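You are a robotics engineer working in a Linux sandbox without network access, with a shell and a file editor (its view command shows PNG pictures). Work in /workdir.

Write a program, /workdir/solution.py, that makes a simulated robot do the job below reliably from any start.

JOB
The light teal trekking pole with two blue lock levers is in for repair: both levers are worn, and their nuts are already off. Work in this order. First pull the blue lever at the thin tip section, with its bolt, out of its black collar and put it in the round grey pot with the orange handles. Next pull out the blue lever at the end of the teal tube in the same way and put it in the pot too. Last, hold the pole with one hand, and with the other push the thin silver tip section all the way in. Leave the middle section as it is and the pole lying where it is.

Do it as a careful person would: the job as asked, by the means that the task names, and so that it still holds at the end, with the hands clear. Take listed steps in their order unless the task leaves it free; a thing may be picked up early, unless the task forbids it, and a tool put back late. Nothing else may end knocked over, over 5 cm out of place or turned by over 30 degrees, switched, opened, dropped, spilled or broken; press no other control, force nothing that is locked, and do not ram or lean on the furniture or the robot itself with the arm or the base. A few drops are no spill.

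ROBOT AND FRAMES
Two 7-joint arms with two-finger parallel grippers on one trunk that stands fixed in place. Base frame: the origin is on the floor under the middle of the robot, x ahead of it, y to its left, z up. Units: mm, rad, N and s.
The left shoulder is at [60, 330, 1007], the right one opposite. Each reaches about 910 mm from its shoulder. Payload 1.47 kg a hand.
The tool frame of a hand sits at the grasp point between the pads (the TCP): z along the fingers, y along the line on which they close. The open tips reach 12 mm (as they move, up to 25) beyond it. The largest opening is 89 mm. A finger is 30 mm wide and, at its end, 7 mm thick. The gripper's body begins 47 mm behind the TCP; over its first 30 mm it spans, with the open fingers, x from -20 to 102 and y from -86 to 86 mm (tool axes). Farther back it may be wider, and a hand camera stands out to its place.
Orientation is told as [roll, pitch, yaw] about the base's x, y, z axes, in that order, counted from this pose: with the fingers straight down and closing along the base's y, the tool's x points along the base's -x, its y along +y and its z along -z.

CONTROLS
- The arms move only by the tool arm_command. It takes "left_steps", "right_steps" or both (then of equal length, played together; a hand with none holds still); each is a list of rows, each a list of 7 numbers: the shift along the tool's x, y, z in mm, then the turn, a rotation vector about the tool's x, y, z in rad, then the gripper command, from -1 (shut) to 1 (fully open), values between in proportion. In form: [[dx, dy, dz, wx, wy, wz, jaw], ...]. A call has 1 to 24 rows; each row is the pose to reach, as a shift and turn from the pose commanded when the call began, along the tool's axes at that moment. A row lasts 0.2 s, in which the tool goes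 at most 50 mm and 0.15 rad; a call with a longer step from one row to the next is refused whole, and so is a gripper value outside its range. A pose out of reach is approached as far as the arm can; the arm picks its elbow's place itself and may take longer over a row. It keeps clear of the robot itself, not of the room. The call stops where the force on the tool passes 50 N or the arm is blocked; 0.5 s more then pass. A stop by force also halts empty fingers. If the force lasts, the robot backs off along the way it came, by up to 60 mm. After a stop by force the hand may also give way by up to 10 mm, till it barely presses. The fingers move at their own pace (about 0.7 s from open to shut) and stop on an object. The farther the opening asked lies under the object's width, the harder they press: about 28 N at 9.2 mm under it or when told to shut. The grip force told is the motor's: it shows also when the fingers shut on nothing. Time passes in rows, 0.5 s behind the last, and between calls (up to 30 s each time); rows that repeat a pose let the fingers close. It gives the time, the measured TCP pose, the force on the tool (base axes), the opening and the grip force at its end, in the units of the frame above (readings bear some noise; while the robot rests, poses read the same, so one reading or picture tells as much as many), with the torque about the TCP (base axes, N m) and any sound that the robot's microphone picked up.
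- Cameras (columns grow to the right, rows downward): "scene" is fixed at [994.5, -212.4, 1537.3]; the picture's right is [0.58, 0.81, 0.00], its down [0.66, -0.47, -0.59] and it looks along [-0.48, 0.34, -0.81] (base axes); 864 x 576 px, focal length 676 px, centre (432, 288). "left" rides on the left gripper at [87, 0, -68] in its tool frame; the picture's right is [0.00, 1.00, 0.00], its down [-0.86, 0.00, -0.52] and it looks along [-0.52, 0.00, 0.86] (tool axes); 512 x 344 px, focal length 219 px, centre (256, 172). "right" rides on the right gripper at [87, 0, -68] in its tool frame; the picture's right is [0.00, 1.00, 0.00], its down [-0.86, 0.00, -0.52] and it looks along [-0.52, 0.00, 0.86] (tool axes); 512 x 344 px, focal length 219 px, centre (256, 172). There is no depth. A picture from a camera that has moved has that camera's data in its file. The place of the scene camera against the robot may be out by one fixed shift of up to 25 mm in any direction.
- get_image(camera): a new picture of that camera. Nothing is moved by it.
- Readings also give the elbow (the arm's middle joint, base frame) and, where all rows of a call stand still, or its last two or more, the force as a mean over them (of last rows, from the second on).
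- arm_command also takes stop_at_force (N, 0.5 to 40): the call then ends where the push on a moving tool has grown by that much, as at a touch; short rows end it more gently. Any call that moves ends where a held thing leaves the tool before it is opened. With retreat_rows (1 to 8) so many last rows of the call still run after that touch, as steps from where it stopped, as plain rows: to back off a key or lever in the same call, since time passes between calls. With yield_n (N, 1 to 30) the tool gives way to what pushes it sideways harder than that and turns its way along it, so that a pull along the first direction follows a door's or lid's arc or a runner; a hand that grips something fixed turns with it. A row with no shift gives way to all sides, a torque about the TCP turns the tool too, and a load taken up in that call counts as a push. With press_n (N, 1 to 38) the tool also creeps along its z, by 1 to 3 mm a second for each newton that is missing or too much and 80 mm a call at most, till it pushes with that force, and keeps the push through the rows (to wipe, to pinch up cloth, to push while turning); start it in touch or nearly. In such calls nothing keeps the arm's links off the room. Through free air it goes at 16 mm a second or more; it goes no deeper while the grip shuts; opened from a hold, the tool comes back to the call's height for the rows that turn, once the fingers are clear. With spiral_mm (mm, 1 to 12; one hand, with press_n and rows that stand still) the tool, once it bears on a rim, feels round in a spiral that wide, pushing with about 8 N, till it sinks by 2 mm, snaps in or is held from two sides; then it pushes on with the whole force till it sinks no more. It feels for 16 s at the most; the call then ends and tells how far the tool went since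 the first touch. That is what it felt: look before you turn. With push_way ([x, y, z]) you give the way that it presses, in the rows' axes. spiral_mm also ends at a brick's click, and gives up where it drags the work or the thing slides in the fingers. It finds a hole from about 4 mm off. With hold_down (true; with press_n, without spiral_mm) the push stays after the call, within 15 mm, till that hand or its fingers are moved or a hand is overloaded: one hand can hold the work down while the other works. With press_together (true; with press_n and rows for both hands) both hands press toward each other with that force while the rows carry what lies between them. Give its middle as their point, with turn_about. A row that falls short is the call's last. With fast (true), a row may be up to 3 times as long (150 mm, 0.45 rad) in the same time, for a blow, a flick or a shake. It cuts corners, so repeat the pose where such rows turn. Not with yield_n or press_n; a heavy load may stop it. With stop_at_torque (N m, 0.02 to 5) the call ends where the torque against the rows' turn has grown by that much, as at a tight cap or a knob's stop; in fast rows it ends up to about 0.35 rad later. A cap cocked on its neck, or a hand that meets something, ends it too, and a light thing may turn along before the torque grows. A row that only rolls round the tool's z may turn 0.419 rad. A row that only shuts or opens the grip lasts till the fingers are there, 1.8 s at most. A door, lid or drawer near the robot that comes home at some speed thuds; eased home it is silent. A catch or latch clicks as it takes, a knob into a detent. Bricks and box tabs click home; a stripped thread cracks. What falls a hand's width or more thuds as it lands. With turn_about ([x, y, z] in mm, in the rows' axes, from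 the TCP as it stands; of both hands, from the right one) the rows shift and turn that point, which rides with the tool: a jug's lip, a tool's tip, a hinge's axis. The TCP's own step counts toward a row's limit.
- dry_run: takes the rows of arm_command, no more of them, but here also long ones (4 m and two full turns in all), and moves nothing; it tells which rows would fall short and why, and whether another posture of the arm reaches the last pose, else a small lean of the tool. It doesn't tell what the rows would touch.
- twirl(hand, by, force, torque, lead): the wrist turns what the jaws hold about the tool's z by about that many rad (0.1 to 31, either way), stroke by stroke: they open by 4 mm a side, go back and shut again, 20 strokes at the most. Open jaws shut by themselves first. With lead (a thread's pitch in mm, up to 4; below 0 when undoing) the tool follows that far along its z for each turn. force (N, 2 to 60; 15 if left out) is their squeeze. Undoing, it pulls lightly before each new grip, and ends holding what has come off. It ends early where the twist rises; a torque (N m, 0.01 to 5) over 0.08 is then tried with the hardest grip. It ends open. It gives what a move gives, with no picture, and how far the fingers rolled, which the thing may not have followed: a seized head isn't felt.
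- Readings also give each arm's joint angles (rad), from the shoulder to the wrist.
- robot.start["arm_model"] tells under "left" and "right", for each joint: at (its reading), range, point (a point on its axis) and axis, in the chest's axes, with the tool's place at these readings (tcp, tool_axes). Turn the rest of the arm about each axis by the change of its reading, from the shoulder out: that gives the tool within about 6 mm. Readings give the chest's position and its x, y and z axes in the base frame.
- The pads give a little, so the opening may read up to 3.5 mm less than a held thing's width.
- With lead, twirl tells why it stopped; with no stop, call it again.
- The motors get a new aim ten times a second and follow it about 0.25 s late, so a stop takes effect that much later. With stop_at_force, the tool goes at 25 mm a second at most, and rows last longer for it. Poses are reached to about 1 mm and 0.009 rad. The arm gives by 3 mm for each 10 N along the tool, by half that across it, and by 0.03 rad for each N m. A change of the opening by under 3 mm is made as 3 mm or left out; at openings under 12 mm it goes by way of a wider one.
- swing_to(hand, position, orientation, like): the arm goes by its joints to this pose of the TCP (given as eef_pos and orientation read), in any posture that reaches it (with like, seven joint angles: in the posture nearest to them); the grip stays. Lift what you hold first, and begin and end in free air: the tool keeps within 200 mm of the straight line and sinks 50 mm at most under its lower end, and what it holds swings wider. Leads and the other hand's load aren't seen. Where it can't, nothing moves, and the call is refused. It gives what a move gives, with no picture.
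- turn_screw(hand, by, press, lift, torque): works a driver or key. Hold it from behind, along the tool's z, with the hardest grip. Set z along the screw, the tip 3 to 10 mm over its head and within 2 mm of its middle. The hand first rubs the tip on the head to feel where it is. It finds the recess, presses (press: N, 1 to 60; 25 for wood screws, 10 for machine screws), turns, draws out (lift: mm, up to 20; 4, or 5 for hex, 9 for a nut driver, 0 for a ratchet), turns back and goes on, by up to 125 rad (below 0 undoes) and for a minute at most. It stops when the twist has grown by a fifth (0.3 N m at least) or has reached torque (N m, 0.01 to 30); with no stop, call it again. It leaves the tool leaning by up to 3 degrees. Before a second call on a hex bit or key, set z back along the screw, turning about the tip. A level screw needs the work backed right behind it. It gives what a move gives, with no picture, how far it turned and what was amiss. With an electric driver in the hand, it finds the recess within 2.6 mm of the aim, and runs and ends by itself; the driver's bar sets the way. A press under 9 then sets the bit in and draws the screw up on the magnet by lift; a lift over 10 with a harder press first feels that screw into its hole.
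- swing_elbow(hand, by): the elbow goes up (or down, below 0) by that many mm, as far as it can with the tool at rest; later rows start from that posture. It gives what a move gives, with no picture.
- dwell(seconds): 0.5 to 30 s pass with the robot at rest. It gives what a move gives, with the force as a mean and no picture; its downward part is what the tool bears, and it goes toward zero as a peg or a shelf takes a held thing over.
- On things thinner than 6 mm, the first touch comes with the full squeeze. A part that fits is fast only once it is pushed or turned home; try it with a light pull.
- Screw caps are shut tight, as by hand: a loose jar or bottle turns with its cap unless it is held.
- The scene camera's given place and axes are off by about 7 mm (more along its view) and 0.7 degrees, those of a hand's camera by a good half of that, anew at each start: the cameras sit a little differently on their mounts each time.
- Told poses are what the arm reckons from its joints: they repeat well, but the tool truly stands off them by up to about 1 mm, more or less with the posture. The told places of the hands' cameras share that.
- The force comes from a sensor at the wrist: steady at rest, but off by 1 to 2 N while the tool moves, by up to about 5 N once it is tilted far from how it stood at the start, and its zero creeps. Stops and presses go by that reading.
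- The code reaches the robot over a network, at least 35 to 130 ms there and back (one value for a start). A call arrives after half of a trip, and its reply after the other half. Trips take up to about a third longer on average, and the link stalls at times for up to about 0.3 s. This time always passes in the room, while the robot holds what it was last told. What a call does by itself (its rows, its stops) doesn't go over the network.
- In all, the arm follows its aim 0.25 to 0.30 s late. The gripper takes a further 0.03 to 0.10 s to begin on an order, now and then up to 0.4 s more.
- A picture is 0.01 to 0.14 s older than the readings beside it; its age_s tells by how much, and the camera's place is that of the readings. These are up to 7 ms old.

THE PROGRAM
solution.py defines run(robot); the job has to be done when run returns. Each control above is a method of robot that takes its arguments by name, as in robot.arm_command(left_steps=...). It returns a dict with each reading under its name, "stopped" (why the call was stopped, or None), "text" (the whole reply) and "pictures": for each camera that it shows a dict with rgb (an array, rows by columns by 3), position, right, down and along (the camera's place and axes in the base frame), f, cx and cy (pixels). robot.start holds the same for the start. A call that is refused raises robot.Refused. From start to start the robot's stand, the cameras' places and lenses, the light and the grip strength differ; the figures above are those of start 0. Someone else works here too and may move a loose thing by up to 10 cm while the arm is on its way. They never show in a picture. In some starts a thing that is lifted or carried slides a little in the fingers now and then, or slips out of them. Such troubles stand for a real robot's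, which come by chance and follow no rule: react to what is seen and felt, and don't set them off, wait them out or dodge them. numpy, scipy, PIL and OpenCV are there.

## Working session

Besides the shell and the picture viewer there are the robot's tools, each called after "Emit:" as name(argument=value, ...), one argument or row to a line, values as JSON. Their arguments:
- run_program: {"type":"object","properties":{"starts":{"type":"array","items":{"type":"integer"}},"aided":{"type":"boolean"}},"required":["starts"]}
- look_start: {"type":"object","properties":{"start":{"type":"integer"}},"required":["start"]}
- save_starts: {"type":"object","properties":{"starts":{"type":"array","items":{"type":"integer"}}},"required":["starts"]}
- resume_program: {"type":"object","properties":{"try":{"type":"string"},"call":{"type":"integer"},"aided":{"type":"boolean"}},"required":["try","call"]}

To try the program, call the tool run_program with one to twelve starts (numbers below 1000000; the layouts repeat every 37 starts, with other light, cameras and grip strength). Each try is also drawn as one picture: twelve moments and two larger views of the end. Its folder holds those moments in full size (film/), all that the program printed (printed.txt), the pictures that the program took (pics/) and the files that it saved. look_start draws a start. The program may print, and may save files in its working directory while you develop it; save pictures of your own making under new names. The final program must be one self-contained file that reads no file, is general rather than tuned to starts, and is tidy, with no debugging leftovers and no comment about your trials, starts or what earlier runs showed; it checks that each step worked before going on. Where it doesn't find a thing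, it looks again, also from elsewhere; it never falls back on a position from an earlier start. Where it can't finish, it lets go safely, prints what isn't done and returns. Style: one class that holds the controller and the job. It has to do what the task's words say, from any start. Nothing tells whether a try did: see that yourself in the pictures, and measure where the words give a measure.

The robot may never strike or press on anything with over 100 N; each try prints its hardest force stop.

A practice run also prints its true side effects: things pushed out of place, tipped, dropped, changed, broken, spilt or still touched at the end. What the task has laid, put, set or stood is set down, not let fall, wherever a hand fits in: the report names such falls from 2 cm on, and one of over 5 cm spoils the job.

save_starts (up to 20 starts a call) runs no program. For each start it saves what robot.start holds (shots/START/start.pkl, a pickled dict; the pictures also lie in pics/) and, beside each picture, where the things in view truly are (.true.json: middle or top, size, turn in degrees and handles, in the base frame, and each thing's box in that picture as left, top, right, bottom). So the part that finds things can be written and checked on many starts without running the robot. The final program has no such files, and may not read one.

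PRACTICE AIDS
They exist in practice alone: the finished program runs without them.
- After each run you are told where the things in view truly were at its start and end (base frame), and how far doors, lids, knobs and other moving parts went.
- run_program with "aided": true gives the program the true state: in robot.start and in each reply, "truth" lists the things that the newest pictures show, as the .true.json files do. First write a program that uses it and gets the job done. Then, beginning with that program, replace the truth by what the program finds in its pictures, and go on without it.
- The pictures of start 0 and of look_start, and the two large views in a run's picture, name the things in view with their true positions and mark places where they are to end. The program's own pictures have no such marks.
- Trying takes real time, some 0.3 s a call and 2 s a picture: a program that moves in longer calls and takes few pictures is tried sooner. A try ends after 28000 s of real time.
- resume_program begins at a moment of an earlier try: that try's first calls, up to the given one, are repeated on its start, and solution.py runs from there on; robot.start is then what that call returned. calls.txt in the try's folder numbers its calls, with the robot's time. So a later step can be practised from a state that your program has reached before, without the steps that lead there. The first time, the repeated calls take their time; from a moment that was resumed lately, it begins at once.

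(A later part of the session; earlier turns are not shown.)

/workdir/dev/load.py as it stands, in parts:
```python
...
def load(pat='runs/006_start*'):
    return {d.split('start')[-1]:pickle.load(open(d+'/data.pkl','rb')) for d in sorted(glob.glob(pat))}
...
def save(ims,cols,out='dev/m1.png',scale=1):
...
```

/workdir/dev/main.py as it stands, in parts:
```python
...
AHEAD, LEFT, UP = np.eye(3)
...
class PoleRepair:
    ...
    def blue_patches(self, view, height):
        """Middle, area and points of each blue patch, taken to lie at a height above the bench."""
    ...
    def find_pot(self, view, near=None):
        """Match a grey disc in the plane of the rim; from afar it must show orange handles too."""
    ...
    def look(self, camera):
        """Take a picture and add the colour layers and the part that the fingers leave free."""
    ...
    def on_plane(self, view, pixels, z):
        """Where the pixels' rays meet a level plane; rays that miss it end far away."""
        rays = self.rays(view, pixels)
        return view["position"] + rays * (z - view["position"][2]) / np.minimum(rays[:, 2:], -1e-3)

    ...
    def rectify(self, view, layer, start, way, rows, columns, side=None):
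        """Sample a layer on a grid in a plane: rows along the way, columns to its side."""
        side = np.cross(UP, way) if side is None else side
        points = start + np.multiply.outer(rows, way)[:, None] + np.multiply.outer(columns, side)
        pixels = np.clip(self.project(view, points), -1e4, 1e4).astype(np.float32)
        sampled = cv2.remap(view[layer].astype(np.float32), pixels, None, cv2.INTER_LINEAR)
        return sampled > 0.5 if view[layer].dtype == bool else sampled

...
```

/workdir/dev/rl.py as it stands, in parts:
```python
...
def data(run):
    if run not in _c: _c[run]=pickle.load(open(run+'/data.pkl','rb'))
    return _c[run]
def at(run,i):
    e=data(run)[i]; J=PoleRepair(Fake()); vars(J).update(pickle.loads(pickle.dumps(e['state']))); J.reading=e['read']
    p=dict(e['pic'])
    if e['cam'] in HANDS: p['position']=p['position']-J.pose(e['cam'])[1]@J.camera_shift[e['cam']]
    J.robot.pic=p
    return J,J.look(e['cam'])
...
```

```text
truly, at the start (base frame, mm): pole twelve middle section middle [720.0, 65.0, 722.0], slid to 80.0 (shut 0.0, open 340.0); camping pot middle [575.0, -19.0, 730.0], turned -90.0 degrees; number twelve trekking pole middle [717.0, 247.0, 729.0], turned -90.0 degrees; pole twelve lower section middle [720.0, -110.0, 721.0], slid to 150.0 (shut 0.0, open 330.0); outer pot handle middle [528.0, 47.0, 732.0], turned to 0.0 degrees (shut 0.0, open 115.0); inner pot handle middle [518.0, 29.0, 732.0], turned to 0.0 degrees (shut 0.0, open 115.0); white spare lever handle middle [561.0, -58.0, 722.0], turned to 110.0 degrees (shut 0.0, open 110.0); white spare lever middle [565.0, -45.0, 722.0], turned -79.0 degrees; pole twelve lower thumb nut middle [545.0, -40.0, 714.0], turned -90.0 degrees; pole twelve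 upper thumb nut middle [535.0, -15.0, 714.0], turned -90.0 degrees; bare lock bolt middle [597.0, -12.0, 732.0], turned -90.0 degrees; spare thumb nut middle [548.0, -1.0, 714.0], turned -68.0 degrees; cam pad middle [572.0, 22.0, 714.0], turned -48.0 degrees; lock collar middle [609.0, -6.0, 725.0], turned -90.0 degrees; pole twelve worn lower lever handle middle [699.0, -114.0, 741.0], turned to 110.0 degrees (shut 0.0, open 110.0); pole twelve worn upper lever handle middle [699.0, 7.0, 742.0], turned to 110.0 degrees (shut 0.0, open 110.0)
truly, at the end (base frame, mm): pole twelve middle section middle [719.0, 64.0, 722.0], slid to 81.6 (shut 0.0, open 340.0); worn lower lock lever middle [602.0, -33.0, 718.0], turned -101.0 degrees; camping pot middle [575.0, -19.0, 730.0], turned -90.0 degrees; number twelve trekking pole middle [717.0, 248.0, 729.0], turned -90.0 degrees; worn upper lock lever middle [604.0, -60.0, 716.0], turned -34.0 degrees; pole twelve lower section middle [719.0, 39.0, 722.0], slid to 0.0 (shut 0.0, open 330.0); outer pot handle middle [528.0, 47.0, 732.0], turned to 0.0 degrees (shut 0.0, open 115.0); white spare lever handle middle [561.0, -58.0, 722.0], turned to 110.0 degrees (shut 0.0, open 110.0); wrist strap middle [721.0, 465.0, 724.0]; inner pot handle middle [518.0, 29.0, 732.0], turned to 0.0 degrees (shut 0.0, open 115.0); white spare lever middle [565.0, -45.0, 722.0], turned -79.0 degrees; pole twelve lower thumb nut middle [545.0, -40.0, 714.0], turned -90.0 degrees; spares drawer middle [612.0, -325.0, 593.0], slid to 0.0 (shut 0.0, open 300.0); pole twelve worn upper lever handle middle [611.0, -50.0, 720.0], turned to 110.0 degrees (shut 0.0, open 110.0); pole twelve upper thumb nut middle [535.0, -15.0, 714.0], turned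 -90.0 degrees; cam pad middle [572.0, 22.0, 714.0], turned -48.0 degrees
truly, parts that move: pole twelve middle section slides from 0 (shut) to 340 (open) mm: 80 at the start, 80 to 81.6 on the way, 81.6 at the end; pole twelve lower section slides from 0 (shut) to 330 (open) mm: 150 at the start, -0 to 150 on the way, 0 at the end; outer pot handle turns from 0 (shut) to 115 (open) degrees: 0 at the start, 0 to 0 on the way, 0 at the end; inner pot handle turns from 0 (shut) to 115 (open) degrees: 0 at the start, 0 to 0 on the way, 0 at the end; white spare lever handle turns from 0 (shut) to 110 (open) degrees: 110 at the start, 110 to 110 on the way, 110 at the end; pole twelve worn lower lever handle turns from 0 (shut) to 110 (open) degrees: 110 at the start, 109.8 to 110 on the way, 110 at the end; pole twelve worn upper lever handle turns from 0 (shut) to 110 (open) degrees: 110 at the start, 110 to 110 on the way, 110 at the end; spares drawer slides from 0 (shut) to 300 (open) mm: 0 at the start, 0 to 0 on the way, 0 at the end
Done: both levers are in the pot and the tip section is in.

start 5008: the program ran to its end; ended at 180 s after 99 calls; force stops 0; side effects: none; picture: runs/022_start5008/film.png
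truly, at the start (base frame, mm): pole twelve middle section middle [620.0, 65.0, 722.0], slid to 80.0 (shut 0.0, open 340.0); camping pot middle [475.0, -19.0, 730.0], turned -90.0 degrees; number twelve trekking pole middle [617.0, 247.0, 729.0], turned -90.0 degrees; pole twelve lower section middle [620.0, -110.0, 721.0], slid to 150.0 (shut 0.0, open 330.0); white spare lever handle middle [461.0, -58.0, 722.0], turned to 110.0 degrees (shut 0.0, open 110.0); bare lock bolt middle [497.0, -12.0, 732.0], turned -90.0 degrees; pole twelve lower thumb nut middle [445.0, -40.0, 714.0], turned -90.0 degrees; pole twelve worn lower lever handle middle [599.0, -114.0, 741.0], turned to 110.0 degrees (shut 0.0, open 110.0); pole twelve upper thumb nut middle [435.0, -15.0, 714.0], turned -90.0 degrees; lock collar middle [509.0, -6.0, 725.0], turned -90.0 degrees; inner pot handle middle [418.0, 29.0, 732.0], turned to 0.0 degrees (shut 0.0, open 115.0); spare thumb nut middle [448.0, -1.0, 714.0], turned -68.0 degrees; outer pot handle middle [428.0, 47.0, 732.0], turned to 0.0 degrees (shut 0.0, open 115.0); cam pad middle [472.0, 22.0, 714.0], turned -48.0 degrees; pole twelve worn upper lever handle middle [599.0, 7.0, 742.0], turned to 110.0 degrees (shut 0.0, open 110.0); wrist strap middle [737.0, -205.0, 715.0]
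truly, at the end (base frame, mm): pole twelve middle section middle [617.0, 66.0, 722.0], slid to 79.3 (shut 0.0, open 340.0); worn lower lock lever middle [505.0, -41.0, 718.0], turned -82.0 degrees; camping pot middle [475.0, -19.0, 730.0], turned -90.0 degrees; number twelve trekking pole middle [615.0, 248.0, 729.0], turned -90.0 degrees; worn upper lock lever middle [489.0, -74.0, 717.0], turned 109.0 degrees; pole twelve lower section middle [618.0, 41.0, 722.0], slid to 0.0 (shut 0.0, open 330.0); wrist strap middle [619.0, 465.0, 724.0]; pole twelve worn upper lever handle middle [501.0, -69.0, 717.0], turned to 109.9 degrees (shut 0.0, open 110.0); white spare lever handle middle [461.0, -58.0, 722.0], turned to 110.0 degrees (shut 0.0, open 110.0); outer pot handle middle [428.0, 47.0, 732.0], turned to 0.0 degrees (shut 0.0, open 115.0); white spare lever middle [465.0, -45.0, 722.0], turned -79.0 degrees; spares drawer middle [512.0, -325.0, 593.0], slid to 0.0 (shut 0.0, open 300.0); inner pot handle middle [418.0, 29.0, 732.0], turned to 0.0 degrees (shut 0.0, open 115.0); pole twelve lower thumb nut middle [445.0, -40.0, 714.0], turned -90.0 degrees; pole twelve worn lower lever handle middle [518.0, -40.0, 717.0], turned to 109.9 degrees (shut 0.0, open 110.0); wrist strap middle [737.0, -205.0, 715.0]
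truly, parts that move: pole twelve middle section slides from 0 (shut) to 340 (open) mm: 80 at the start, 79.2 to 80 on the way, 79.3 at the end; pole twelve lower section slides from 0 (shut) to 330 (open) mm: 150 at the start, -0 to 150 on the way, 0 at the end; white spare lever handle turns from 0 (shut) to 110 (open) degrees: 110 at the start, 110 to 110 on the way, 110 at the end; pole twelve worn lower lever handle turns from 0 (shut) to 110 (open) degrees: 110 at the start, 109.9 to 110 on the way, 109.9 at the end; inner pot handle turns from 0 (shut) to 115 (open) degrees: 0 at the start, 0 to 0 on the way, 0 at the end; outer pot handle turns from 0 (shut) to 115 (open) degrees: 0 at the start, 0 to 0 on the way, 0 at the end; pole twelve worn upper lever handle turns from 0 (shut) to 110 (open) degrees: 110 at the start, 109.9 to 110 on the way, 109.9 at the end; spares drawer slides from 0 (shut) to 300 (open) mm: 0 at the start, 0 to 0 on the way, 0 at the end
Done: both levers are in the pot and the tip section is in.

start 5009: the program ran to its end; ended at 189 s after 99 calls; force stops 0; side effects: none; picture: runs/022_start5009/film.png
truly, at the start (base frame, mm): pole twelve middle section middle [670.0, 65.0, 722.0], slid to 80.0 (shut 0.0, open 340.0); camping pot middle [525.0, -19.0, 730.0], turned -90.0 degrees; number twelve trekking pole middle [667.0, 247.0, 729.0], turned -90.0 degrees; pole twelve lower section middle [670.0, -110.0, 721.0], slid to 150.0 (shut 0.0, open 330.0); white spare lever handle middle [511.0, -58.0, 722.0], turned to 110.0 degrees (shut 0.0, open 110.0); pole twelve lower thumb nut middle [495.0, -40.0, 714.0], turned -90.0 degrees; pole twelve upper thumb nut middle [485.0, -15.0, 714.0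], turned -90.0 degrees; bare lock bolt middle [547.0, -12.0, 732.0], turned -90.0 degrees; inner pot handle middle [468.0, 29.0, 732.0], turned to 0.0 degrees (shut 0.0, open 115.0); pole twelve worn lower lever handle middle [649.0, -114.0, 741.0], turned to 110.0 degrees (shut 0.0, open 110.0); spare thumb nut middle [498.0, -1.0, 714.0], turned -68.0 degrees; outer pot handle middle [478.0, 47.0, 732.0], turned to 0.0 degrees (shut 0.0, open 115.0); lock collar middle [559.0, -6.0, 725.0], turned -90.0 degrees; cam pad middle [522.0, 22.0, 714.0], turned -48.0 degrees; pole twelve worn upper lever handle middle [649.0, 7.0, 742.0], turned to 110.0 degrees (shut 0.0, open 110.0)
truly, at the end (base frame, mm): pole twelve middle section middle [670.0, 64.0, 722.0], slid to 80.8 (shut 0.0, open 340.0); worn lower lock lever middle [554.0, -34.0, 718.0], turned -99.0 degrees; camping pot middle [525.0, -19.0, 730.0], turned -90.0 degrees; number twelve trekking pole middle [667.0, 248.0, 729.0], turned -90.0 degrees; worn upper lock lever middle [555.0, -51.0, 723.0], turned -87.0 degrees; pole twelve lower section middle [670.0, 40.0, 722.0], slid to 0.0 (shut 0.0, open 330.0); wrist strap middle [671.0, 465.0, 724.0]; outer pot handle middle [478.0, 47.0, 732.0], turned to 0.0 degrees (shut 0.0, open 115.0); white spare lever handle middle [511.0, -58.0, 722.0], turned to 110.0 degrees (shut 0.0, open 110.0); white spare lever middle [515.0, -45.0, 722.0], turned -79.0 degrees; inner pot handle middle [468.0, 29.0, 732.0], turned to 0.0 degrees (shut 0.0, open 115.0); pole twelve lower thumb nut middle [495.0, -40.0, 714.0], turned -90.0 degrees; spares drawer middle [562.0, -325.0, 593.0], slid to 0.0 (shut 0.0, open 300.0); pole twelve worn upper lever handle middle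 [568.0, -49.0, 721.0], turned to 110.0 degrees (shut 0.0, open 110.0); pole twelve worn lower lever handle middle [567.0, -37.0, 717.0], turned to 110.0 degrees (shut 0.0, open 110.0); bare lock bolt middle [546.0, -12.0, 732.0], turned -90.0 degrees
truly, parts that move: pole twelve middle section slides from 0 (shut) to 340 (open) mm: 80 at the start, 80 to 80.8 on the way, 80.8 at the end; pole twelve lower section slides from 0 (shut) to 330 (open) mm: 150 at the start, -0 to 150 on the way, 0 at the end; white spare lever handle turns from 0 (shut) to 110 (open) degrees: 110 at the start, 110 to 110 on the way, 110 at the end; inner pot handle turns from 0 (shut) to 115 (open) degrees: 0 at the start, 0 to 0 on the way, 0 at the end; pole twelve worn lower lever handle turns from 0 (shut) to 110 (open) degrees: 110 at the start, 109.9 to 110 on the way, 110 at the end; outer pot handle turns from 0 (shut) to 115 (open) degrees: 0 at the start, 0 to 0 on the way, 0 at the end; pole twelve worn upper lever handle turns from 0 (shut) to 110 (open) degrees: 110 at the start, 110 to 110 on the way, 110 at the end; tool drawer slides from 0 (shut) to 300 (open) mm: 0 at the start, 0 to 0 on the way, 0 at the end
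Done: both levers are in the pot and the tip section is in.

start 5010: the program ran to its end; ended at 182 s after 97 calls; force stops 0; side effects: none; picture: runs/022_start5010/film.png
truly, at the start (base frame, mm): pole twelve middle section middle [670.0, 115.0, 722.0], slid to 80.0 (shut 0.0, open 340.0); camping pot middle [525.0, 31.0, 730.0], turned -90.0 degrees; number twelve trekking pole middle [667.0, 297.0, 729.0], turned -90.0 degrees; pole twelve lower section middle [670.0, -60.0, 721.0], slid to 150.0 (shut 0.0, open 330.0); wrist strap middle [670.0, 515.0, 724.0]; white spare lever handle middle [511.0, -8.0, 722.0], turned to 110.0 degrees (shut 0.0, open 110.0); white spare lever middle [515.0, 5.0, 722.0], turned -79.0 degrees; pole twelve lower thumb nut middle [495.0, 10.0, 714.0], turned -90.0 degrees; pole twelve worn lower lever handle middle [649.0, -64.0, 741.0], turned to 110.0 degrees (shut 0.0, open 110.0); bare lock bolt middle [547.0, 38.0, 732.0], turned -90.0 degrees; pole twelve upper thumb nut middle [485.0, 35.0, 714.0], turned -90.0 degrees; outer pot handle middle [478.0, 97.0, 732.0], turned to 0.0 degrees (shut 0.0, open 115.0); inner pot handle middle [468.0, 79.0, 732.0], turned to 0.0 degrees (shut 0.0, open 115.0); spare thumb nut middle [498.0, 49.0, 714.0], turned -68.0 degrees; lock collar middle [559.0, 44.0, 725.0], turned -90.0 degrees; cam pad middle [522.0, 72.0, 714.0], turned -48.0 degrees
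truly, at the end (base frame, mm): pole twelve middle section middle [669.0, 115.0, 722.0], slid to 80.4 (shut 0.0, open 340.0); camping pot middle [525.0, 31.0, 730.0], turned -90.0 degrees; number twelve trekking pole middle [669.0, 298.0, 729.0], turned -91.0 degrees; worn upper lock lever middle [539.0, -1.0, 718.0], turned -77.0 degrees; pole twelve lower section middle [669.0, 90.0, 722.0], slid to 0.0 (shut 0.0, open 330.0); outer pot handle middle [478.0, 97.0, 732.0], turned to 0.0 degrees (shut 0.0, open 115.0); inner pot handle middle [468.0, 79.0, 732.0], turned to 0.0 degrees (shut 0.0, open 115.0); cam pad middle [522.0, 72.0, 714.0], turned -48.0 degrees; wrist strap middle [675.0, 515.0, 724.0]; spare thumb nut middle [498.0, 49.0, 714.0], turned -68.0 degrees; bare lock bolt middle [546.0, 38.0, 732.0], turned -90.0 degrees; lock collar middle [559.0, 44.0, 725.0], turned -90.0 degrees; pole twelve upper thumb nut middle [485.0, 35.0, 714.0], turned -90.0 degrees; spares drawer middle [562.0, -275.0, 593.0], slid to 0.0 (shut 0.0, open 300.0); tool drawer middle [562.0, 262.0, 593.0], slid to 0.0 (shut 0.0, open 300.0); white spare lever handle middle [511.0, -8.0, 722.0], turned to 110.0 degrees (shut 0.0, open 110.0)
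truly, parts that move: pole twelve middle section slides from 0 (shut) to 340 (open) mm: 80 at the start, 80 to 80.4 on the way, 80.4 at the end; pole twelve lower section slides from 0 (shut) to 330 (open) mm: 150 at the start, -0 to 150 on the way, 0 at the end; white spare lever handle turns from 0 (shut) to 110 (open) degrees: 110 at the start, 110 to 110 on the way, 110 at the end; pole twelve worn lower lever handle turns from 0 (shut) to 110 (open) degrees: 110 at the start, 109.9 to 110 on the way, 110 at the end; outer pot handle turns from 0 (shut) to 115 (open) degrees: 0 at the start, 0 to 0 on the way, 0 at the end; inner pot handle turns from 0 (shut) to 115 (open) degrees: 0 at the start, 0 to 0 on the way, 0 at the end; pole twelve worn upper lever handle turns from 0 (shut) to 110 (open) degrees: 110 at the start, 110 to 110 on the way, 110 at the end; spares drawer slides from 0 (shut) to 300 (open) mm: 0 at the start, 0 to 0 on the way, 0 at the end
Done: both levers are in the pot and the tip section is in.

start 5011: the program ran to its end; ended at 192 s after 103 calls; force stops 0; side effects: none; picture: runs/022_start5011/film.png
truly, at the start (base frame, mm): pole twelve middle section middle [670.0, 15.0, 722.0], slid to 80.0 (shut 0.0, open 340.0); camping pot middle [525.0, -69.0, 730.0], turned -90.0 degrees; number twelve trekking pole middle [667.0, 197.0, 729.0], turned -90.0 degrees; pole twelve lower section middle [670.0, -160.0, 721.0], slid to 150.0 (shut 0.0, open 330.0); white spare lever handle middle [511.0, -108.0, 722.0], turned to 110.0 degrees (shut 0.0, open 110.0); outer pot handle middle [478.0, -3.0, 732.0], turned to 0.0 degrees (shut 0.0, open 115.0); white spare lever middle [515.0, -95.0, 722.0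], turned -79.0 degrees; pole twelve lower thumb nut middle [495.0, -90.0, 714.0], turned -90.0 degrees; inner pot handle middle [468.0, -21.0, 732.0], turned to 0.0 degrees (shut 0.0, open 115.0); pole twelve upper thumb nut middle [485.0, -65.0, 714.0], turned -90.0 degrees; bare lock bolt middle [547.0, -62.0, 732.0], turned -90.0 degrees; spare thumb nut middle [498.0, -51.0, 714.0], turned -68.0 degrees; lock collar middle [559.0, -56.0, 725.0], turned -90.0 degrees; cam pad middle [522.0, -28.0, 714.0], turned -48.0 degrees; pole twelve worn lower lever handle middle [649.0, -164.0, 741.0], turned to 110.0 degrees (shut 0.0, open 110.0); pole twelve worn upper lever handle middle [649.0, -43.0, 742.0], turned to 110.0 degrees (shut 0.0, open 110.0)
truly, at the end (base frame, mm): pole twelve middle section middle [670.0, 15.0, 722.0], slid to 80.4 (shut 0.0, open 340.0); camping pot middle [525.0, -69.0, 730.0], turned -90.0 degrees; number twelve trekking pole middle [669.0, 198.0, 729.0], turned -90.0 degrees; worn upper lock lever middle [537.0, -99.0, 716.0], turned -54.0 degrees; pole twelve lower section middle [670.0, -10.0, 722.0], slid to 0.0 (shut 0.0, open 330.0); white spare lever handle middle [511.0, -108.0, 722.0], turned to 110.0 degrees (shut 0.0, open 110.0); wrist strap middle [674.0, 415.0, 724.0]; white spare lever middle [515.0, -95.0, 722.0], turned -79.0 degrees; pole twelve lower thumb nut middle [495.0, -90.0, 714.0], turned -90.0 degrees; pole twelve worn upper lever handle middle [547.0, -92.0, 720.0], turned to 110.0 degrees (shut 0.0, open 110.0); bare lock bolt middle [547.0, -59.0, 732.0], turned -91.0 degrees; pole twelve upper thumb nut middle [485.0, -65.0, 714.0], turned -90.0 degrees; pole twelve worn lower lever handle middle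 [569.0, -83.0, 717.0], turned to 110.0 degrees (shut 0.0, open 110.0); spare thumb nut middle [498.0, -51.0, 714.0], turned -68.0 degrees; lock collar middle [559.0, -53.0, 725.0], turned -91.0 degrees; inner pot handle middle [468.0, -21.0, 732.0], turned to 0.0 degrees (shut 0.0, open 115.0)
truly, parts that move: pole twelve middle section slides from 0 (shut) to 340 (open) mm: 80 at the start, 80 to 80.4 on the way, 80.4 at the end; pole twelve lower section slides from 0 (shut) to 330 (open) mm: 150 at the start, -0 to 150 on the way, 0 at the end; white spare lever handle turns from 0 (shut) to 110 (open) degrees: 110 at the start, 110 to 110 on the way, 110 at the end; outer pot handle turns from 0 (shut) to 115 (open) degrees: 0 at the start, 0 to 0 on the way, 0 at the end; inner pot handle turns from 0 (shut) to 115 (open) degrees: 0 at the start, 0 to 0 on the way, 0 at the end; pole twelve worn lower lever handle turns from 0 (shut) to 110 (open) degrees: 110 at the start, 109.9 to 110 on the way, 110 at the end; pole twelve worn upper lever handle turns from 0 (shut) to 110 (open) degrees: 110 at the start, 109.7 to 110 on the way, 110 at the end; spares drawer slides from 0 (shut) to 300 (open) mm: 0 at the start, 0 to 0 on the way, 0 at the end
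Done: both levers are in the pot and the tip section is in.

start 5012: the program ran to its end; ended at 184 s after 103 calls; force stops 0; side effects: none; picture: runs/022_start5012/film.png
truly, at the start (base frame, mm): pole twelve middle section middle [720.0, 65.0, 722.0], slid to 80.0 (shut 0.0, open 340.0); camping pot middle [575.0, -19.0, 730.0], turned -90.0 degrees; number twelve trekking pole middle [717.0, 247.0, 729.0], turned -90.0 degrees; pole twelve lower section middle [720.0, -110.0, 721.0], slid to 150.0 (shut 0.0, open 330.0); pole twelve worn lower lever handle middle [699.0, -114.0, 741.0], turned to 110.0 degrees (shut 0.0, open 110.0); white spare lever handle middle [561.0, -58.0, 722.0], turned to 110.0 degrees (shut 0.0, open 110.0); pole twelve lower thumb nut middle [545.0, -40.0, 714.0], turned -90.0 degrees; bare lock bolt middle [597.0, -12.0, 732.0], turned -90.0 degrees; outer pot handle middle [528.0, 47.0, 732.0], turned to 0.0 degrees (shut 0.0, open 115.0); pole twelve upper thumb nut middle [535.0, -15.0, 714.0], turned -90.0 degrees; inner pot handle middle [518.0, 29.0, 732.0], turned to 0.0 degrees (shut 0.0, open 115.0); lock collar middle [609.0, -6.0, 725.0], turned -90.0 degrees; spare thumb nut middle [548.0, -1.0, 714.0], turned -68.0 degrees; spares drawer middle [612.0, -325.0, 593.0], slid to 0.0 (shut 0.0, open 300.0); wrist strap middle [837.0, -205.0, 715.0]; pole twelve worn upper lever handle middle [699.0, 7.0, 742.0], turned to 110.0 degrees (shut 0.0, open 110.0)
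truly, at the end (base frame, mm): pole twelve middle section middle [719.0, 65.0, 722.0], slid to 80.3 (shut 0.0, open 340.0); camping pot middle [575.0, -19.0, 730.0], turned -90.0 degrees; number twelve trekking pole middle [717.0, 248.0, 729.0], turned -91.0 degrees; worn upper lock lever middle [586.0, -56.0, 718.0], turned -91.0 degrees; pole twelve lower section middle [719.0, 40.0, 722.0], slid to 0.0 (shut 0.0, open 330.0); outer pot handle middle [528.0, 47.0, 732.0], turned to 0.0 degrees (shut 0.0, open 115.0); white spare lever handle middle [561.0, -58.0, 722.0], turned to 110.0 degrees (shut 0.0, open 110.0); wrist strap middle [722.0, 465.0, 724.0]; inner pot handle middle [518.0, 29.0, 732.0], turned to 0.0 degrees (shut 0.0, open 115.0); white spare lever middle [565.0, -45.0, 722.0], turned -79.0 degrees; pole twelve worn upper lever handle middle [598.0, -58.0, 723.0], turned to 110.0 degrees (shut 0.0, open 110.0); pole twelve lower thumb nut middle [545.0, -40.0, 714.0], turned -90.0 degrees; pole twelve worn lower lever handle middle [611.0, -52.0, 721.0], turned to 109.9 degrees (shut 0.0, open 110.0); spares drawer middle [612.0, -325.0, 593.0], slid to 0.0 (shut 0.0, open 300.0); pole twelve upper thumb nut middle [535.0, -15.0, 714.0], turned -90.0 degrees; cam pad middle [572.0, 22.0, 714.0], turned -48.0 degrees
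truly, parts that move: pole twelve middle section slides from 0 (shut) to 340 (open) mm: 80 at the start, 80 to 80.3 on the way, 80.3 at the end; pole twelve lower section slides from 0 (shut) to 330 (open) mm: 150 at the start, -0 to 150 on the way, 0 at the end; pole twelve worn lower lever handle turns from 0 (shut) to 110 (open) degrees: 110 at the start, 109.9 to 110 on the way, 109.9 at the end; white spare lever handle turns from 0 (shut) to 110 (open) degrees: 110 at the start, 110 to 110 on the way, 110 at the end; outer pot handle turns from 0 (shut) to 115 (open) degrees: 0 at the start, 0 to 0 on the way, 0 at the end; inner pot handle turns from 0 (shut) to 115 (open) degrees: 0 at the start, 0 to 0 on the way, 0 at the end; spares drawer slides from 0 (shut) to 300 (open) mm: 0 at the start, 0 to 0 on the way, 0 at the end; pole twelve worn upper lever handle turns from 0 (shut) to 110 (open) degrees: 110 at the start, 109.9 to 110 on the way, 110 at the end
Done: both levers are in the pot and the tip section is in.
```

```bash
cd /workdir && ls runs/022_start5003/pics | grep png | tr '\n' ' '; cat dev/t_spot.py; cat dev/mont.py; cat dev/t_pics.py | head -40
```

```text
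000_left.png 000_right.png 000_scene.png 003_left.png 004_right.png 005_scene.png 010_right.png 012_left.png 015_left.png 024_right.png 026_right.png 036_right.png 038_right.png 041_right.png 050_right.png 052_right.png 055_right.png 064_right.png 066_right.png 074_right.png 081_left.png 089_right.png 117_right.png from rl import *
import os
spy('clear_spot')
ims=[]
run=sys.argv[1]; STAND=not os.environ.get("LY")
for i in map(int,sys.argv[2:]):
    J,v=at(run,i); J.find_pot(v,near=J.pot); pos,ax=J.clear_spot(v,STAND); L=J.L
    k=3
    im=cv2.resize(np.dstack([np.clip(np.exp(L['light'])*1.5,0,255).astype(np.uint8)]*3),None,fx=k,fy=k)
    cl=cv2.resize(np.dstack([np.clip(L['clutter']*400,0,255).astype(np.uint8)]*3),None,fx=k,fy=k)
    f=L['facing']; turn=np.array([f[:2],np.cross(UP,f)[:2]])
    for p in L['spot']+L['outline']@turn:
        for m in(im,cl): cv2.circle(m,(int((p[1]+80)*k),int((p[0]+80)*k)),1,(255,0,0),-1)
    ims+=[v['rgb'],im,cl,at(run,i+1)[1]['rgb']]
save(ims,4,scale=0.8)
from PIL import Image, ImageDraw
import sys
def mont(files, out, cols, scale=1.0, labels=None):
    ims=[Image.open(f).convert('RGB') for f in files]
    w=int(ims[0].width*scale); h=int(ims[0].height*scale)
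    rows=(len(ims)+cols-1)//cols
    M=Image.new('RGB',(w*cols,h*rows))
    for i,im in enumerate(ims):
        im=im.resize((w,h),Image.LANCZOS)
        ImageDraw.Draw(im).text((5,5),labels[i] if labels else files[i],fill=(255,0,255))
        M.paste(im,((i%cols)*w,(i//cols)*h))
    M.save(out)
if __name__=='__main__':
    mont(sys.argv[4:],sys.argv[1],int(sys.argv[2]),float(sys.argv[3]))
from rl import *
run=sys.argv[1]
save([data(run)[int(i)]['pic']['rgb'][:260,110:400] for i in sys.argv[2:]],3,scale=1.6)
```

```bash
cd /workdir && P=runs/022_start5003/pics; python3 dev/mont.py dev/m1.png 3 1.2 $P/036_right.png $P/038_right.png $P/041_right.png $P/050_right.png $P/064_right.png $P/066_right.png $P/074_right.png; cat dev/load.py; cat $P/038_right.json
```

```text
import pickle,glob,numpy as np,cv2
def load(pat='runs/006_start*'):
    return {d.split('start')[-1]:pickle.load(open(d+'/data.pkl','rb')) for d in sorted(glob.glob(pat))}
def get(D,tag,cam=None):
    return [e for e in D if e['tag']==tag and (cam is None or e['cam']==cam)][0]
def save(ims,cols,out='dev/m1.png',scale=1):
    h=max(i.shape[0] for i in ims); w=max(i.shape[1] for i in ims)
    rows=(len(ims)+cols-1)//cols
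    M=np.zeros((rows*h,cols*w,3),np.uint8)
    for k,i in enumerate(ims):
        if i.ndim==2: i=np.dstack([i]*3)
        M[k//cols*h:k//cols*h+i.shape[0],k%cols*w:k%cols*w+i.shape[1]]=i
    if scale!=1: M=cv2.resize(M,None,fx=scale,fy=scale,interpolation=cv2.INTER_CUBIC)
    cv2.imwrite(out,M[...,::-1])
{"position": [412.5, 34.6, 917.5], "right": [0.7055, 0.7087, -0.0047], "down": [0.705, -0.701, 0.1075], "along": [0.0728, -0.0791, -0.9942], "f": 218.7, "cx": 256.0, "cy": 172.0, "age_s": 0.128}
```

View /workdir/dev/m1.png

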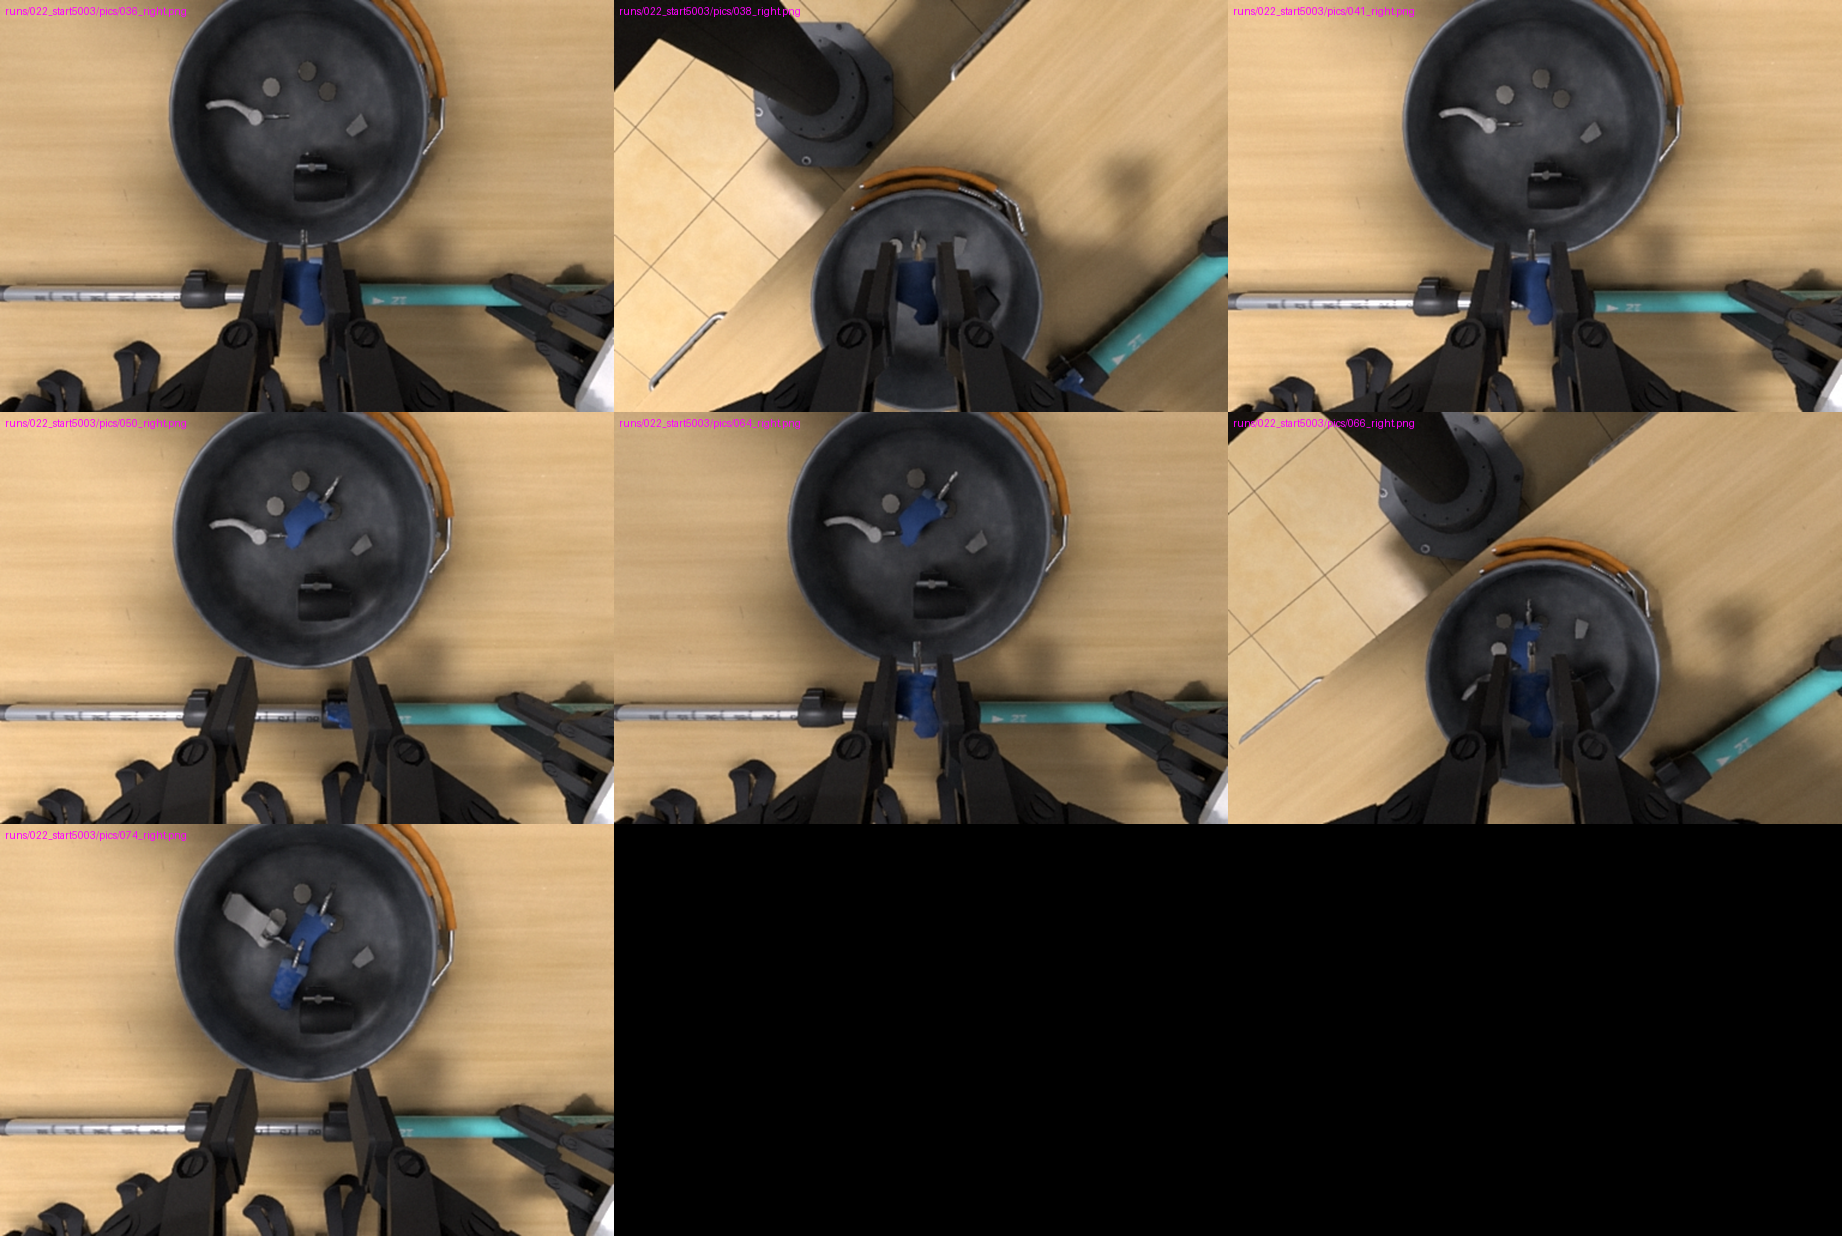

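```bash
cd /workdir && cat > dev/potset.py <<'E'
"""collect pot views (with a lever in the hand) from all runs: rectified around the found pot"""
from rl import *
import json, re, os
from PIL import Image
TRUE=[(525,31),(525,-69),(575,-19),(475,-19),(525,-19)]
out=[]
for run in sorted(glob.glob('runs/0[12]*_start*')):
    n=int(run[5:8])
    if n<12 or 13<=n<=19: continue
    st=int(run.split('start')[1])
    if os.path.exists(run+'/data.pkl'):
        D=data(run)
        for i,e in enumerate(D[:-1]):
            if e['caller']=='look_at' and D[i+1]['caller']=='lay_in_pot':
                try: J,v=at(run,i)
                except Exception as x: print(run,x); continue
                if J.find_pot(v,near=J.pot): out.append(dict(run=run,i=i,pic={q:v[q] for q in ('rgb','position','right','down','along','f','cx','cy')},pot=J.pot,bench=J.bench,first=len(J.seated)==1))
    else:
        J,_=at('runs/021_start1',9)
        files=sorted(glob.glob(run+'/pics/*_right.png'))[1:]
        seen=0
        for a,b in zip(files,files[1:]):
            ja,jb=(json.load(open(f[:-3]+'json')) for f in (a,b))
            if jb['along'][2]<-0.985 and jb['position'][2]<935 and ja['along'][2]>-0.96 and abs(ja['right'][0])<0.05:
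                p={q:np.array(x) if isinstance(x,list) else x for q,x in ja.items()}; p['rgb']=np.array(Image.open(a).convert('RGB'))
                J.robot.pic=p; v=J.look('scene'); v['free'][200:]=False; J.bench=708.
                c=J.on_plane(v,np.array([[256,100.]]),752)[0]
                if J.find_pot(v,near=c):
                    blue=sum(ar for m,ar,_ in J.blue_patches(v,12) if np.linalg.norm((m-J.pot)[:2])<70)
                    out.append(dict(run=run,i=a[-13:-10],pic=p,pot=J.pot,bench=708.,first=blue<100))
pickle.dump(out,open('dev/potset.pkl','wb'))
print(len(out),sum(o['first'] for o in out)); print([(o['run'][5:],o['i'],round(o['bench'])) for o in out][::6])
E
python3 dev/potset.py
```

```text
71 31
[('012_start47', 10, 708), ('020_start207', 8, 708), ('020_start3317', 8, 708), ('020_start540', 8, 707), ('020_start873', 8, 708), ('021_start101', 8, 708), ('022_start5001', '038', 708), ('022_start5003', '036', 708), ('022_start5005', '036', 708), ('022_start5007', '040', 708), ('022_start5009', '062', 708), ('022_start5011', '064', 708)]
```

```bash
cd /workdir && cat > dev/t_map.py <<'E'
from rl import *
S=pickle.load(open('dev/potset.pkl','rb'))
J,_=at('runs/021_start1',9)
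def view(o):
    J.robot.pic=o['pic']; v=J.look('scene'); J.pot=o['pot']; J.bench=o['bench']; return v
if __name__=='__main__':
    grid=np.arange(-80,80.1)
    ims=[]
    for o in S[::3]:
        v=view(o)
        light=J.rectify(v,'light',J.pot+4*UP,AHEAD,grid,grid)
        floor=ndimage.median_filter(light,41)
        d=ndimage.gaussian_filter(light-floor,1)
        ims.append(np.clip(np.exp(light)*1.6,0,255).astype(np.uint8)[::-1,::-1])
        ims.append(np.clip(128+d*200,0,255).astype(np.uint8)[::-1,::-1])
    save(ims,8,scale=1.3)
E
python3 dev/t_map.py
```

```text
(no output)
```

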